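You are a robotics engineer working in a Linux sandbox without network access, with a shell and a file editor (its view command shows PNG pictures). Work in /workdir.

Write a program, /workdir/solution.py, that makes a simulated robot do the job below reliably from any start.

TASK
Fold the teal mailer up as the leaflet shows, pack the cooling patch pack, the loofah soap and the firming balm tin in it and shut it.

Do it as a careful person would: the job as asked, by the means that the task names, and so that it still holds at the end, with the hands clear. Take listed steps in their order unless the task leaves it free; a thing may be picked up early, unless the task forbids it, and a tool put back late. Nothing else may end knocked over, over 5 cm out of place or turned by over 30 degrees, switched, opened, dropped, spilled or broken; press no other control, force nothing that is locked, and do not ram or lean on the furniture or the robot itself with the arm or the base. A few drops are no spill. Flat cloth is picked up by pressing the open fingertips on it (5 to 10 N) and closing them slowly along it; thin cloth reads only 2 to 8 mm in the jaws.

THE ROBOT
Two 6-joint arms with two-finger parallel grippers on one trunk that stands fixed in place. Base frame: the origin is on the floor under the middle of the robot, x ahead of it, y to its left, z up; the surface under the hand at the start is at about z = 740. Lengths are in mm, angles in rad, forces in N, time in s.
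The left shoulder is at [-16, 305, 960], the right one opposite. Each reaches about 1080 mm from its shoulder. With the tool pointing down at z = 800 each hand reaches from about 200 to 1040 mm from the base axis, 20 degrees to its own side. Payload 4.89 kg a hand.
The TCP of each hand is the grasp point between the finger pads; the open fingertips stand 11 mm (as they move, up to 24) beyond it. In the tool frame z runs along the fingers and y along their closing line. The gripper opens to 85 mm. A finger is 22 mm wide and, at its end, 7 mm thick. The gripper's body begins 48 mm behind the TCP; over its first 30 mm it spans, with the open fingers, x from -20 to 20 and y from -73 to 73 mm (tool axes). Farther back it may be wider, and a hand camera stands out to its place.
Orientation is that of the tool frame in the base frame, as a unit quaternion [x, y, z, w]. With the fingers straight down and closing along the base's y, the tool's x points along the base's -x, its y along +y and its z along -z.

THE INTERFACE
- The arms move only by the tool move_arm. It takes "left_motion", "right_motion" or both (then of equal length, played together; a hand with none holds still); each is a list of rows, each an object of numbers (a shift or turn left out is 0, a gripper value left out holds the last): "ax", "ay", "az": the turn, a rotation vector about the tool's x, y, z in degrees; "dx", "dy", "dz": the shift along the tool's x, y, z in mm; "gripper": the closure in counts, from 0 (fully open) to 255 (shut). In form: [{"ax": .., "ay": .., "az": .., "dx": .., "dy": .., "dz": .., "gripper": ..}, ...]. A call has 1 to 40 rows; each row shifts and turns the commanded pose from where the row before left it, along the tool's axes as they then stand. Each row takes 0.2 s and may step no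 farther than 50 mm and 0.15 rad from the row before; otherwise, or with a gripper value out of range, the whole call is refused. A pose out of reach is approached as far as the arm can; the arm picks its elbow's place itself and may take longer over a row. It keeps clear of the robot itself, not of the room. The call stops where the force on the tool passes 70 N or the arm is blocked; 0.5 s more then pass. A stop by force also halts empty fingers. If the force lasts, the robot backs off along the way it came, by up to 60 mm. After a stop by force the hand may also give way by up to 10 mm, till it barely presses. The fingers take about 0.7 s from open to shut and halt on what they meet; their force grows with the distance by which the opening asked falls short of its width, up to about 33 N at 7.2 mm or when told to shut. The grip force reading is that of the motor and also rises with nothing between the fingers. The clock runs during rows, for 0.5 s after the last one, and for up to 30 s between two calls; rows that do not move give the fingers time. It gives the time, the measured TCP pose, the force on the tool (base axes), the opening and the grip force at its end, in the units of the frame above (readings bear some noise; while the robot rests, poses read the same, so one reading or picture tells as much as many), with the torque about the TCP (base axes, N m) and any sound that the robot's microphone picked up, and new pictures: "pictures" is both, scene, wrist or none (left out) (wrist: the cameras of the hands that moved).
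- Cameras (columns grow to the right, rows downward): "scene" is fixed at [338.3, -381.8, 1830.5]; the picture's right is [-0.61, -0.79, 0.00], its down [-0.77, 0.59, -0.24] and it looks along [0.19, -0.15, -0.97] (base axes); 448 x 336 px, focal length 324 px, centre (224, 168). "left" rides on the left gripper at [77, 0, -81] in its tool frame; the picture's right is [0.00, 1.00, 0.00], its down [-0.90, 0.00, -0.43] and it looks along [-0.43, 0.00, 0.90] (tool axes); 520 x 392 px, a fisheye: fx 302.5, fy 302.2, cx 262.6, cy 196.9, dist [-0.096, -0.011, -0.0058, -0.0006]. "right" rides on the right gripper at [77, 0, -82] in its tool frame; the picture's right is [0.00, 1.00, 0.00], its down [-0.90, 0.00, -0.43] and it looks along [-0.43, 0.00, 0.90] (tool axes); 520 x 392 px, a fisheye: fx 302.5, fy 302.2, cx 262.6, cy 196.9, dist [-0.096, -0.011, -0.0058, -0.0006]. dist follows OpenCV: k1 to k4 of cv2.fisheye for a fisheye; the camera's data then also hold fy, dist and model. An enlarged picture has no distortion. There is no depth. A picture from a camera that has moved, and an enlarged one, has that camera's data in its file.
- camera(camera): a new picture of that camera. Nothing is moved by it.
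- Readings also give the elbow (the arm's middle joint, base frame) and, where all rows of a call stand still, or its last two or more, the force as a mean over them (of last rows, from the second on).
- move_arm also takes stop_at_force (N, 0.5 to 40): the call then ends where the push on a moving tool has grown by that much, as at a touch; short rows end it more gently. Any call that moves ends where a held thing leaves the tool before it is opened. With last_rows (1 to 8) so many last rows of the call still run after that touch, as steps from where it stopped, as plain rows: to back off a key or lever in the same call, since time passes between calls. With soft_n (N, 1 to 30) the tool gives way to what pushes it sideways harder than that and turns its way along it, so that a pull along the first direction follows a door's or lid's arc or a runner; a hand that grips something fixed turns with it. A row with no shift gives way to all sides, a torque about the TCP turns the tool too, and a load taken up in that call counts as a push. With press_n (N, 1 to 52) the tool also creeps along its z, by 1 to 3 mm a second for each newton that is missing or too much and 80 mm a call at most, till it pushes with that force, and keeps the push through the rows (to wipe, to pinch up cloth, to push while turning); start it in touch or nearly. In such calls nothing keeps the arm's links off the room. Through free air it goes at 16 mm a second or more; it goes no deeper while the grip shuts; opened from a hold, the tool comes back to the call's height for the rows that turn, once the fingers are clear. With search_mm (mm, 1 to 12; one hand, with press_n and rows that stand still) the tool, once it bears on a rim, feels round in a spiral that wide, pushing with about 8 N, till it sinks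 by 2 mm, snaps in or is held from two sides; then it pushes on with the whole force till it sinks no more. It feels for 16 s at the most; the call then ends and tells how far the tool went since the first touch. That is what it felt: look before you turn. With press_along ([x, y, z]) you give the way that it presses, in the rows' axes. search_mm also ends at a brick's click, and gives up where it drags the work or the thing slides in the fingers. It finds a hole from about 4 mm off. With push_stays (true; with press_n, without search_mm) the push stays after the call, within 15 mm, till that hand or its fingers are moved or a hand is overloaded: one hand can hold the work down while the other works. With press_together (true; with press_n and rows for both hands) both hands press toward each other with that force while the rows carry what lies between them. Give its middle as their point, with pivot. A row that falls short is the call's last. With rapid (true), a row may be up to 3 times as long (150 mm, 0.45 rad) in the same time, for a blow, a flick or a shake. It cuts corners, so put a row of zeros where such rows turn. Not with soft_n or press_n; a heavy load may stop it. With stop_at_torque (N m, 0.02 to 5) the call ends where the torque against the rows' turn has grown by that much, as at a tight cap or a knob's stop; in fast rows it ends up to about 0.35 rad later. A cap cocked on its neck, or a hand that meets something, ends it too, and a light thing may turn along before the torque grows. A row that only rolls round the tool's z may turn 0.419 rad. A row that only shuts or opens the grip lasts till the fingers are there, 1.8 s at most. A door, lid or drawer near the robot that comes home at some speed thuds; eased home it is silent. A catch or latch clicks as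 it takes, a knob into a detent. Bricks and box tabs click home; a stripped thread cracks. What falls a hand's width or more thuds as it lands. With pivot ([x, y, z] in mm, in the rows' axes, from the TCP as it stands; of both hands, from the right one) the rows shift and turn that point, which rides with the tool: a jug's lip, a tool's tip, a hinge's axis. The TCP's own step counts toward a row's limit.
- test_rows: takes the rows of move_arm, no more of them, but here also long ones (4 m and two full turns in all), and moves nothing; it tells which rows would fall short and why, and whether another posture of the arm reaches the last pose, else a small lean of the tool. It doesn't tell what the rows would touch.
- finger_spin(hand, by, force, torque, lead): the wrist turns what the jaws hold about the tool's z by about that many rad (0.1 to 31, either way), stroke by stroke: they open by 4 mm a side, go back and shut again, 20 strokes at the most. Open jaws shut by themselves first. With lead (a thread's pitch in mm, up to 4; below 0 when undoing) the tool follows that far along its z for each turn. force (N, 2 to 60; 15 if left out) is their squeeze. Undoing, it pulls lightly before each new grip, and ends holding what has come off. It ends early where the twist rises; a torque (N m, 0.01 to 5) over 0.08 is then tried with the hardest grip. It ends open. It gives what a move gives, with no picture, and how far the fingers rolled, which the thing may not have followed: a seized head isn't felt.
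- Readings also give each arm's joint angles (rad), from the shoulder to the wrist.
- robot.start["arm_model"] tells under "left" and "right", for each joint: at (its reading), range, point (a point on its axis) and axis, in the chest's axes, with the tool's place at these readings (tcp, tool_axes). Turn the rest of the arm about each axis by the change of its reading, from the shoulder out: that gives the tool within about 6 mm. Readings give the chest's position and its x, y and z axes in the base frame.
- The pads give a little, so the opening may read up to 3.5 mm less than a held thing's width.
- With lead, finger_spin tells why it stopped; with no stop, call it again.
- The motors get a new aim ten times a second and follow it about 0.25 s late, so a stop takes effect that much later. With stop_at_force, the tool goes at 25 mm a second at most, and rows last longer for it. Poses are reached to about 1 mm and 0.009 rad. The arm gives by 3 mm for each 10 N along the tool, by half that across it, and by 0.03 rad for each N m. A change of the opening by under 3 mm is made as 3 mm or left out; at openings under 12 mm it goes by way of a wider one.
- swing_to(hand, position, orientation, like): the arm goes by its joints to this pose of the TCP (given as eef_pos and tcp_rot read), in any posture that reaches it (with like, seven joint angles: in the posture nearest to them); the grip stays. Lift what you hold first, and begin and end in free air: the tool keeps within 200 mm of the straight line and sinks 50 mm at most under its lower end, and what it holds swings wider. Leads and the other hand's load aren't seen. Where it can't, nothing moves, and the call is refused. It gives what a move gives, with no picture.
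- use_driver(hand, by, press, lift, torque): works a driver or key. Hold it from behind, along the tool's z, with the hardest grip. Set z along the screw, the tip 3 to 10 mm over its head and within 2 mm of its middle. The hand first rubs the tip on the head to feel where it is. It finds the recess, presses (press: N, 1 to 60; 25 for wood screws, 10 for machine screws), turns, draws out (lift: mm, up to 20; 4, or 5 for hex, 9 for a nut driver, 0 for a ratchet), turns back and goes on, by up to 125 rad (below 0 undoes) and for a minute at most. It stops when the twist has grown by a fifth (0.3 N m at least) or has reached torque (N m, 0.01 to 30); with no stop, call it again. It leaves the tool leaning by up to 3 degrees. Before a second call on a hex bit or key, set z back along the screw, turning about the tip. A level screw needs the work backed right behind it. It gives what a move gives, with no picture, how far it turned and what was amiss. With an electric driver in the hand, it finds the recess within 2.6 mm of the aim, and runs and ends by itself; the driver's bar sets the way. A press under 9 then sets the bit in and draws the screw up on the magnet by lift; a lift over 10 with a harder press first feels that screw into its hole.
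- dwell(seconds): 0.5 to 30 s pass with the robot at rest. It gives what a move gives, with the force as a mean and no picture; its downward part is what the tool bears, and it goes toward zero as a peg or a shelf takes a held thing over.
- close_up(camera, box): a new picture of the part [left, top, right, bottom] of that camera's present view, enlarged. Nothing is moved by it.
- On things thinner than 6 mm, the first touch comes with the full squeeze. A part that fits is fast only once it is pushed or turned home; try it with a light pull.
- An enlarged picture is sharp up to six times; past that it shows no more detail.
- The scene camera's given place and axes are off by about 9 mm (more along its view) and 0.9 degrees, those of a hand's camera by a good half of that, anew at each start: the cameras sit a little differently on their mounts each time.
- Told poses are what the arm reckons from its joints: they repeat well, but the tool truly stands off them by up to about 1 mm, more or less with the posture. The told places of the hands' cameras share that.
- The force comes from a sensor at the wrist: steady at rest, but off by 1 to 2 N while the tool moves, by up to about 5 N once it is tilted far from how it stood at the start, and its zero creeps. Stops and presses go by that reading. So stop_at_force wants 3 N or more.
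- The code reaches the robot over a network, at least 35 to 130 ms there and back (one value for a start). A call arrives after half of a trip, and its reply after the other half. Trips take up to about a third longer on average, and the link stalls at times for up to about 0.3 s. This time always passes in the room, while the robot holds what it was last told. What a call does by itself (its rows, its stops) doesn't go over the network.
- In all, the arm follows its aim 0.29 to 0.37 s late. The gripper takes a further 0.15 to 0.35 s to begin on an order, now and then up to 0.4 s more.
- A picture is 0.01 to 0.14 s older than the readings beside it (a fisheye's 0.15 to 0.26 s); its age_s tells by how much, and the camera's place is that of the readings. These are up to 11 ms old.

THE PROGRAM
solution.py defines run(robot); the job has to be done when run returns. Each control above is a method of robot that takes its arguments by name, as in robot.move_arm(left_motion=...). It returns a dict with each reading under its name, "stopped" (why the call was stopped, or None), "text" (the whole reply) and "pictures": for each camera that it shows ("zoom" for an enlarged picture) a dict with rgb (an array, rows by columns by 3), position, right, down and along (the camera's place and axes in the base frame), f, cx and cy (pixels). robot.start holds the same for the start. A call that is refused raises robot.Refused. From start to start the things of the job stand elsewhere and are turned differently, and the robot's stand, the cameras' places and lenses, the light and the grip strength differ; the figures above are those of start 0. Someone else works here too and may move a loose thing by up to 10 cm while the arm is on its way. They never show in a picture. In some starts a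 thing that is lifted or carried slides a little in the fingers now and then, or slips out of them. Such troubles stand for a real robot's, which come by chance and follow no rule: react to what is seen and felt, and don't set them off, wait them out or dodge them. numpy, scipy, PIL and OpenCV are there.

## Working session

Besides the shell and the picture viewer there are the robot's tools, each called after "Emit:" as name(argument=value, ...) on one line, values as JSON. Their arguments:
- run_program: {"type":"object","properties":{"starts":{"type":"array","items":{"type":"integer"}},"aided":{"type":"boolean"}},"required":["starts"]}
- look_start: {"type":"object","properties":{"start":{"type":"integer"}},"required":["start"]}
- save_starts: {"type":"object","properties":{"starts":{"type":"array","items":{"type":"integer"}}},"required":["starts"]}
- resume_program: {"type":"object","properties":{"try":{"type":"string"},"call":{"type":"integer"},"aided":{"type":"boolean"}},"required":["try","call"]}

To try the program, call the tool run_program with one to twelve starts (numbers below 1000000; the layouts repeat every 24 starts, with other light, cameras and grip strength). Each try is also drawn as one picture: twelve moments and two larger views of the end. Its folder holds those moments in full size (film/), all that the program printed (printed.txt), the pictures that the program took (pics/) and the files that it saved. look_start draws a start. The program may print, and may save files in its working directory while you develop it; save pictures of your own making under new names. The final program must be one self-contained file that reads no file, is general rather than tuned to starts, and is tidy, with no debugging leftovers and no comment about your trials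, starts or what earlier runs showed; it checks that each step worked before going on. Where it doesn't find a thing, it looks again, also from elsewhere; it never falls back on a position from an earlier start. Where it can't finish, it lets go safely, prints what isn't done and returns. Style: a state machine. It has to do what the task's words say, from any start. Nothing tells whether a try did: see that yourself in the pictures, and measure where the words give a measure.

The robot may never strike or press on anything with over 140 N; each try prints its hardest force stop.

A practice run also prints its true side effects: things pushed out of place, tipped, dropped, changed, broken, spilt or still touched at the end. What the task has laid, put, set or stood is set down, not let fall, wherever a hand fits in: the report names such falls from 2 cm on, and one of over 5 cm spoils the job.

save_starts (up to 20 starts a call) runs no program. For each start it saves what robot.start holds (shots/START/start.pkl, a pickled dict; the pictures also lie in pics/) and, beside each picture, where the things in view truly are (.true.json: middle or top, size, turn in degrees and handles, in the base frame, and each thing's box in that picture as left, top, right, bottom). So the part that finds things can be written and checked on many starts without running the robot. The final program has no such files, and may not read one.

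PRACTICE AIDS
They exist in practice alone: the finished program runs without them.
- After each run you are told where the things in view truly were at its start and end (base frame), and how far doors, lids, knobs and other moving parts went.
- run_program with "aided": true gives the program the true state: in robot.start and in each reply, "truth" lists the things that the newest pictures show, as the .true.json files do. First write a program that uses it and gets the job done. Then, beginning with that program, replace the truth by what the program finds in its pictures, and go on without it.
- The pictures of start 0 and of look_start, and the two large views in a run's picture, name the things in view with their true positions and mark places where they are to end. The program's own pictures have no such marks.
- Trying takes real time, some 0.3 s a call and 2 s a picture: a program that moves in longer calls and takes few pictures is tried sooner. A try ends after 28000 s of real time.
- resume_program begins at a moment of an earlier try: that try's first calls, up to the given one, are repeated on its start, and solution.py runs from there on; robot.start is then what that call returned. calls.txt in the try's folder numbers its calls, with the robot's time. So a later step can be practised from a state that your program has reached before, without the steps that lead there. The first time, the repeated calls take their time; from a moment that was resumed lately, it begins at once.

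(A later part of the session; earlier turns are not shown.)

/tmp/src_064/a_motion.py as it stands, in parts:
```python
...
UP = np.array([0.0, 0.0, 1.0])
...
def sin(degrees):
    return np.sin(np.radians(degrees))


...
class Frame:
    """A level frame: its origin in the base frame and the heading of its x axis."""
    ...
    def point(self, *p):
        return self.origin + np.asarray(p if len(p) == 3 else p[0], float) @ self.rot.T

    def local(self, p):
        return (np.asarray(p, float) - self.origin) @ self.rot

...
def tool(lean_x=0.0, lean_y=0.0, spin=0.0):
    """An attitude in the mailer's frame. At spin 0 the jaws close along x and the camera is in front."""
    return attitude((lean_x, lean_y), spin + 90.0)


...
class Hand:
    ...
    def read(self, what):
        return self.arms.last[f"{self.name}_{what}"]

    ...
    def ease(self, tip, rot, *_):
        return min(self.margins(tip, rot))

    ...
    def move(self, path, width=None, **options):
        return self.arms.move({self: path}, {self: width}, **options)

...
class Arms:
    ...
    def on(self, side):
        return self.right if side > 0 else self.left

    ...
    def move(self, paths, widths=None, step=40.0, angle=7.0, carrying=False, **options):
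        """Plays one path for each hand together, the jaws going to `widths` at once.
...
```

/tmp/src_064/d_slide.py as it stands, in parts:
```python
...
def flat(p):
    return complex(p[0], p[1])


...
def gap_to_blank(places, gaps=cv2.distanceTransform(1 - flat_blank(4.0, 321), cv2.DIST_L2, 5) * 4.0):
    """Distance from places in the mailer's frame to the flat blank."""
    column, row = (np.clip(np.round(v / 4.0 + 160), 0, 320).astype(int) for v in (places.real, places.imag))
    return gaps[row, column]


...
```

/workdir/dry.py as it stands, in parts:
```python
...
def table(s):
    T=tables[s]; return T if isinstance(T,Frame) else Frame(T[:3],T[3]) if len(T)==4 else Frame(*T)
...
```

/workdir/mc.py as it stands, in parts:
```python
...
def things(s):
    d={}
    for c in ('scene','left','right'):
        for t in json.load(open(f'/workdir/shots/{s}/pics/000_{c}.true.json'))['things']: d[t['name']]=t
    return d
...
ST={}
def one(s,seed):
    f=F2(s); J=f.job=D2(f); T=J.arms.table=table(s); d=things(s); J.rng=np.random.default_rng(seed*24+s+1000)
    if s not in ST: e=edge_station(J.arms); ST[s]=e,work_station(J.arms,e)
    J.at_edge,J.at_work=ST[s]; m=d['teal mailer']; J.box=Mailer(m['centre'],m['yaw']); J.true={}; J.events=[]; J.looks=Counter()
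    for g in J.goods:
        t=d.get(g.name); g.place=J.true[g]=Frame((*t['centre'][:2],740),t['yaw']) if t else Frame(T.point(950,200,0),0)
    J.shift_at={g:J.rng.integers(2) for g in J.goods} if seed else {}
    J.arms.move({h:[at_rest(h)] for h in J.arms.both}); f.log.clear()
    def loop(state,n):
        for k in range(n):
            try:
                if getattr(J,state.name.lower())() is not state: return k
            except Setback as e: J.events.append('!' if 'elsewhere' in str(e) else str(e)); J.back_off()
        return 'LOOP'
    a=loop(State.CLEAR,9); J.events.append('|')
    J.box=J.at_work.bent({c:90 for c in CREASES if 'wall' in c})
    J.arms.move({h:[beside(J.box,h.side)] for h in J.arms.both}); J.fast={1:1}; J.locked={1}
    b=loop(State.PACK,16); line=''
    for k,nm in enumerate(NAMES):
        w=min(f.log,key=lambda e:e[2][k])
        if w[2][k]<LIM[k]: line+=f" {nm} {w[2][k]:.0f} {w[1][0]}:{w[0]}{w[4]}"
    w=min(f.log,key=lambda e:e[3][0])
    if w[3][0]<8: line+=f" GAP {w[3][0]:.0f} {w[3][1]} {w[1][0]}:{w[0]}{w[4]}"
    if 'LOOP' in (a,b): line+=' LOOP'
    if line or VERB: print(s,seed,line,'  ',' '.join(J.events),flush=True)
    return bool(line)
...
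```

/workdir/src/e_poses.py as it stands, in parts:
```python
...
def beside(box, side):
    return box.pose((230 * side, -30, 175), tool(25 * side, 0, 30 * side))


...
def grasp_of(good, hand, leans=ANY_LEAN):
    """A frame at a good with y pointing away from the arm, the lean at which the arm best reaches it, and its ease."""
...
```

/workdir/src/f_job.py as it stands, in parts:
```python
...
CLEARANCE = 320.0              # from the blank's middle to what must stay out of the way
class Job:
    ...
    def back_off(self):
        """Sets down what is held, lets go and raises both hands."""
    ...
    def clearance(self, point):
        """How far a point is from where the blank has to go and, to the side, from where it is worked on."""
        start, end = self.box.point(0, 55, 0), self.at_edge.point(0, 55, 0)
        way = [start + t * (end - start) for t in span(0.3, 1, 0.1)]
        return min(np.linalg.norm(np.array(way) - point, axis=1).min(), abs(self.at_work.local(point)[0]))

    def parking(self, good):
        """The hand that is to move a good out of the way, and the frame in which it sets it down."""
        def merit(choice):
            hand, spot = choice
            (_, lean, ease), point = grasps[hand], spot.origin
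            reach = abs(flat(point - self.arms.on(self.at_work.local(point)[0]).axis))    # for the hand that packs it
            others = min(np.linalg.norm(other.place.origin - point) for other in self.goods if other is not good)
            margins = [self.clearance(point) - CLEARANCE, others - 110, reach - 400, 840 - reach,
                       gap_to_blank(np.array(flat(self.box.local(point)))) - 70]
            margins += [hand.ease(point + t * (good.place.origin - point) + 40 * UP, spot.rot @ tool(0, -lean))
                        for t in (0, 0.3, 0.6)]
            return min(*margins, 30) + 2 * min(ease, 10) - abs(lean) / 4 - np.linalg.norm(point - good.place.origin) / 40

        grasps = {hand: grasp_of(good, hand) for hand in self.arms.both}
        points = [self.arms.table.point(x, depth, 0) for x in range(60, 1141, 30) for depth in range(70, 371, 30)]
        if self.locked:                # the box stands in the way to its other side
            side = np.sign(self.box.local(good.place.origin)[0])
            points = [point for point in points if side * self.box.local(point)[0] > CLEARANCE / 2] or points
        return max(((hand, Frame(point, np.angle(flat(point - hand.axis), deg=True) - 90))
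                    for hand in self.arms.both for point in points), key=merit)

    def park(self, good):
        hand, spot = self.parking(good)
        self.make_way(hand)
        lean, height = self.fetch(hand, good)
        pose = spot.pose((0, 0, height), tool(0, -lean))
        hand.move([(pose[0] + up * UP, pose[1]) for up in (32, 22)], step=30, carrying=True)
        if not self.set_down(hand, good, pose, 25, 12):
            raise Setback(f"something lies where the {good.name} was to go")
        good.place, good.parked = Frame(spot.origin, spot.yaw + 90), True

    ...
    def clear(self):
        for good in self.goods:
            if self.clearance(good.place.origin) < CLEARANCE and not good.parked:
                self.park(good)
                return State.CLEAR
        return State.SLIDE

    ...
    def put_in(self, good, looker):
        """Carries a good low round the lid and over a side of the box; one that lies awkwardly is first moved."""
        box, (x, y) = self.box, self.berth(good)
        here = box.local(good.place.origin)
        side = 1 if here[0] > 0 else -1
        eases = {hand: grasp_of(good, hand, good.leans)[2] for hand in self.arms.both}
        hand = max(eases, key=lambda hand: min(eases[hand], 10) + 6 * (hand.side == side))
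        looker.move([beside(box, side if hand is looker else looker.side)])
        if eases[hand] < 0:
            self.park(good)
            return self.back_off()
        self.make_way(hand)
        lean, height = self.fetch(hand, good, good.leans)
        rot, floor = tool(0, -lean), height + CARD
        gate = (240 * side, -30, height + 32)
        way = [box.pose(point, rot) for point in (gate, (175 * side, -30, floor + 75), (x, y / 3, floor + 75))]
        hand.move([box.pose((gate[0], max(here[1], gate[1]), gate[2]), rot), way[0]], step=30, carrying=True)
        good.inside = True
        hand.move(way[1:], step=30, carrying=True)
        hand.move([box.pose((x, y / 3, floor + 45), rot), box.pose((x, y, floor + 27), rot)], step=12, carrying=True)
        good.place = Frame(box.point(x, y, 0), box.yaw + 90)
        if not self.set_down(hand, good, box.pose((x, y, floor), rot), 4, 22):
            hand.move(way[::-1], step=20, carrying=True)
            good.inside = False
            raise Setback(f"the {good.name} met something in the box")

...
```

View /workdir/runs/065_start130/film.png

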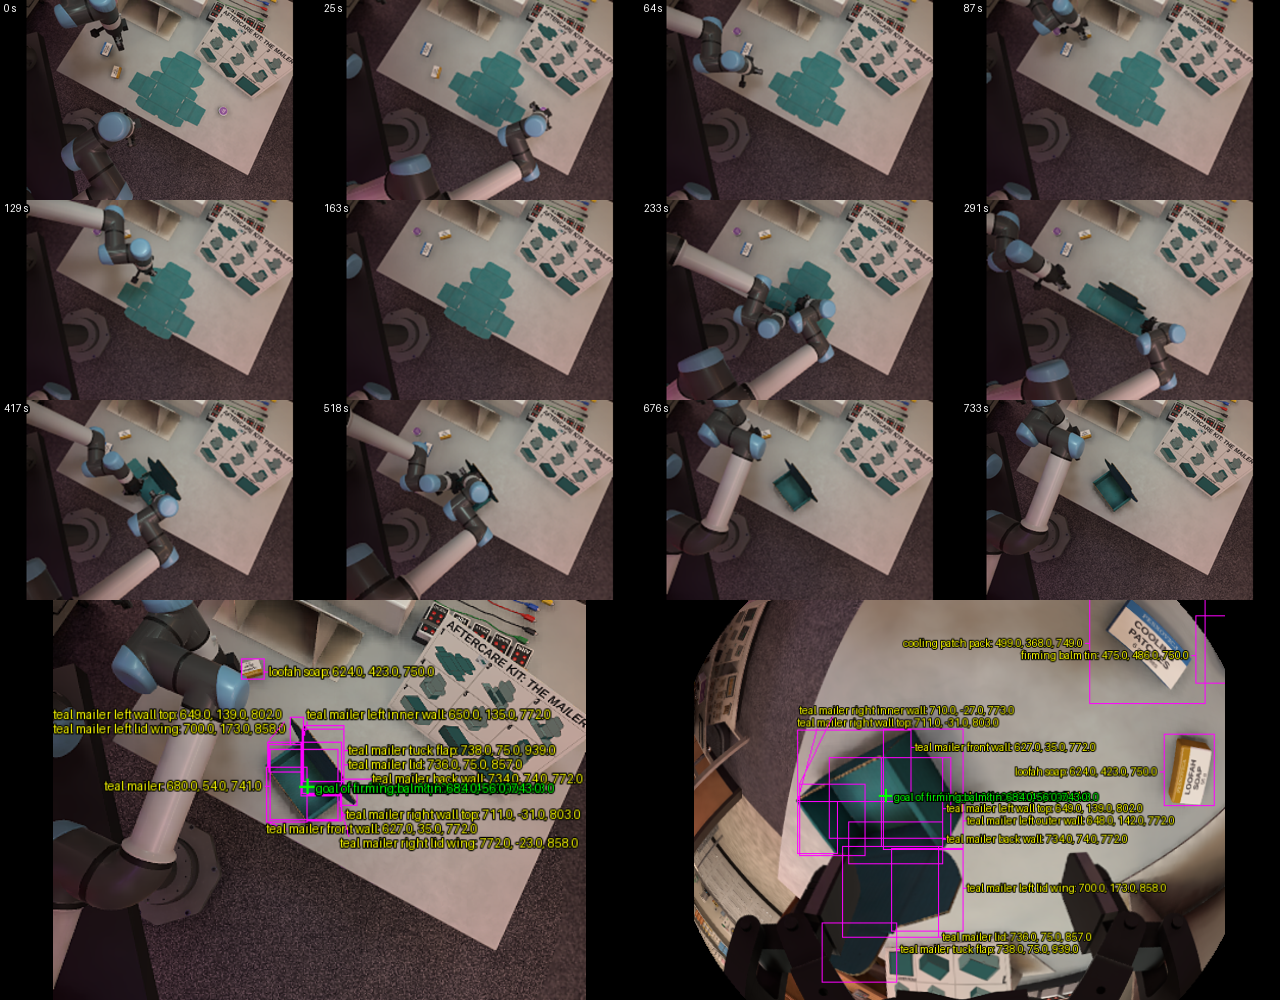

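```bash
cd /workdir && python3 - <<'E'
def sub(a,b,n=1):
    global s
    assert s.count(a)==n,(a,s.count(a))
    s=s.replace(a,b)
p='src/f_job.py'; s=open(p).read()
old=s[s.index("    def parking(self, good):"):s.index("    def park(self, good):")]
sub(old,'''    def parking(self, good):
        """The hand that is to move a good out of the way, and the frame in which it sets it down."""
        def side_of(point):
            return self.arms.on(self.at_work.local(point)[0])

        def merit(choice):
            hand, spot = choice
            (_, lean, ease), point = grasps[hand], spot.origin
            reach = abs(flat(point - side_of(point).axis))         # of the hand that will pack it
            others = min(np.linalg.norm(other.place.origin - point) for other in self.goods if other is not good)
            margins = [self.clearance(point) - CLEARANCE, others - 110, reach - 350 - 356 * sin(good.leans[0]),
                       900 - reach, gap_to_blank(np.array(flat(self.box.local(point)))) - 70]
            margins += [hand.ease(point + t * (good.place.origin - point) + 40 * UP, spot.rot @ tool(0, -lean))
                        for t in (0, 0.3, 0.6)]
            return min(*margins, 30) + 2 * min(ease, 10) - abs(lean) / 4 - np.linalg.norm(point - good.place.origin) / 20

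        grasps = {hand: grasp_of(good, hand) for hand in self.arms.both}
        points = [self.arms.table.point(x, depth, 0) for x in range(60, 1141, 30) for depth in range(70, 371, 30)]
        return max(((hand, Frame(point, np.angle(flat(point - hand.axis), deg=True) - 90))
                    for hand in self.arms.both for point in points
                    if not self.locked or hand is side_of(point) is side_of(good.place.origin)), key=merit)

''')
old=s[s.index("        side = 1 if here[0] > 0 else -1\n"):s.index("            self.park(good)\n            return self.back_off()")]
sub(old,'''        hand = self.arms.on(here[0])
        side = hand.side
        looker.move([beside(box, looker.side)])
        if grasp_of(good, hand, good.leans)[2] < 0:
''')
open(p,'w').write(s)
p='mc.py'; s=open(p).read()
sub("T=J.arms.table=table(s); d=things(s); J.rng=np.random.default_rng(seed*24+s+1000)","d=things(s); J.rng=np.random.default_rng(seed*24+s+2000); T=table(s); T=J.arms.table=Frame(T.point(J.rng.normal()*12*(seed>0),J.rng.normal()*2,0),T.yaw)")
sub("if s not in ST:","if s not in ST or seed%3==1:")
open(p,'w').write(s)
E
python3 mc.py 1 v | cut -c1-110
(python3 mc.py 14 0 1 2 3 4 5 6 7 8 9 10 11 > /tmp/mc1.txt 2>&1 & python3 mc.py 14 12 13 14 15 16 17 18 19 20 21 22 23 > /tmp/mc2.txt 2>&1; wait); cat /tmp/mc1.txt /tmp/mc2.txt | cut -c1-260; grep -n "SIDES\|PACK" runs/065_start125/log.txt | head -5
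```

```text
0 0     rb[620. 140.] ry[770. 140.] | rp[15. 26.] rb[-16.   4.] ry[  6. -13.]
1 0     lb[-358.   92.] ly[-352.  -69.] | rp[15. 26.] lb[-16.   4.] ly[  6. -13.]
2 0     rb[600. -30.] ry[690.  90.] | rp[15. 26.] rb[-16.   4.] ry[  5. -13.]
3 0     lb[-352.   29.] ly[-331.  -93.] | rp[15. 26.] lb[-16.   4.] ly[  6. -13.]
4 0     rb[740. -40.] ry[800. 110.] | rp[15. 26.] rb[-16.   4.] ry[  5. -13.]
5 0     rp[430. 115.] lb[-349.   96.] ly[-383.  -50.] | rp[15. 26.] lb[-16.   4.] ly[  5. -13.]
6 0     rb[630. 170.] ry[750.  80.] | rp[15. 26.] rb[-16.   4.] ry[  5. -13.]
7 0     rp[391. 130.] lb[-355.  -38.] ly[-486.   35.] | rp[15. 26.] lb[-16.   4.] ly[  5. -13.]
8 0     rp[379. 158.] lb[-355.  -38.] ly[-486.   35.] | rp[15. 26.] lb[-16.   4.] ly[  5. -13.]
9 0     lb[-357.   16.] ly[-504.   49.] | rp[15. 26.] lb[-16.   4.] ly[  6. -13.]
10 0     rp[403. 103.] ly[-349.   96.] | rp[15. 26.] lb[-16.   4.] ly[  5. -13.]
11 0     rb[690. 150.] ry[840. 120.] | rp[15. 26.] rb[-16.   4.] ry[  5. -13.]
12 0     lb[-364.  -42.] ly[-358.   92.] | rp[15. 26.] lb[-16.   4.] ly[  6. -13.]
13 0     rb[650. 140.] ry[800. 140.] | rp[15. 26.] rb[-16.   4.] ry[  6. -13.]
14 0     lb[-372. -103.] ly[-359.   47.] | rp[15. 26.] lb[-16.   4.] ly[  6. -13.]
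15 0     rb[530. 270.] ry[680. 270.] | rp[15. 26.] rb[-16.   4.] ry[  6. -13.]
16 0     rb[620. 170.] ry[ 710. -100.] | rp[15. 26.] rb[-16.   4.] ry[  6. -13.]
17 0     lb[-357.  115.] ly[-351.  -47.] | rp[15. 26.] lb[-16.   4.] ly[  6. -13.]
18 0     rb[710. 170.] ry[800.  20.] | rp[15. 26.] rb[-16.   4.] ry[  6. -13.]
19 0     rb[720. 170.] ry[ 690. -130.] | rp[15. 26.] rb[-16.   4.] ry[  6. -13.]
20 0     lp[-368.   41.] ly[-495.  -38.] | lp[15. 26.] lb[-16.   4.] ly[  6. -13.]
21 0     lb[-496.   31.] | rp[15. 26.] lb[-16.   4.] ly[  6. -13.]
22 0     lb[-496.   31.] | rp[15. 26.] lb[-16.   4.] ly[  5. -13.]
23 0     rb[840. 110.] ry[ 900. -130.] | rp[15. 26.] rb[-16.   4.] ry[  5. -13.]
0 flagged
9 1  stretch -2 r:fetch:1228[315. 329.  13.]    lb[-354.  -15.] ly[-501.   18.] | ! rp[377. 113.] rp[15. 26.] ! lb[-16.   4.] ! ly[  6. -13.]
9 6  stretch -15 r:fetch:1226[424. 331.  13.]    lb[-351.  -13.] ly[-498.   20.] | ! rp[380. 115.] rp[15. 26.] ! lb[-16.   4.] ! ly[  6. -13.]
9 13  stretch -2 r:fetch:1226[324. 331.  13.]    ! lb[-354.   83.] ry[-348.  -78.] | ! rp[386. 117.] rp[15. 26.] lb[-16.   4.] ! ly[  6. -13.]
3 flagged
0 flagged
57:#158 t=393 SIDES
60:#183 t=464 SIDES
64:#210 t=534 SIDES
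68:#227 t=559 PACK
71:#243 t=591 PACK
```

```bash
cd /workdir; ls; wc -l src/*; cat build.py
```

```text
__pycache__
build.py
clr.py
dev
dry.py
dry2.py
dry3.py
mc.py
mk.sh
mont.py
ortho.py
pics
pk.py
rec_eval.py
rec_pert.py
runs
shots
solution.py
src
start0
stations.pkl
stations_old.pkl
sum.py
tables.pkl
tools_truth.py
vt.py
  246 src/a_motion.py
   90 src/b_card.py
  336 src/c_vision.py
  112 src/d_slide.py
  239 src/e_poses.py
  672 src/f_job.py
  108 src/z_dev.py
 1803 total
#!/usr/bin/env python3
"""build.py [final] [resume RUN N] [stop STATE] [extra FILE]"""
import sys,glob,json
a=sys.argv[1:]
s=''.join(open(f).read() for f in sorted(glob.glob('/workdir/src/[a-y]_*.py')))
if 'final' not in a:
    s+=open('/workdir/src/z_dev.py').read()
    if 'resume' in a:
        run,n=a[a.index('resume')+1:][:2]
        m=[json.loads(l) for f in glob.glob(f'/workdir/runs/{run}*/**/memory.txt',recursive=True) for l in open(f)]
        m=[x for x in m if x['n']==int(n)][0]; s+=f'RESUME = {m!r}\n'; print(m['state'])
    if 'stop' in a: s+=f"STOP_AT = {a[a.index('stop')+1]!r}\n"
    if 'extra' in a: s+=open(a[a.index('extra')+1]).read()
open('/workdir/solution.py','w').write(s); compile(s,'solution.py','exec'); print(len(s.split('\n')),'lines')
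```

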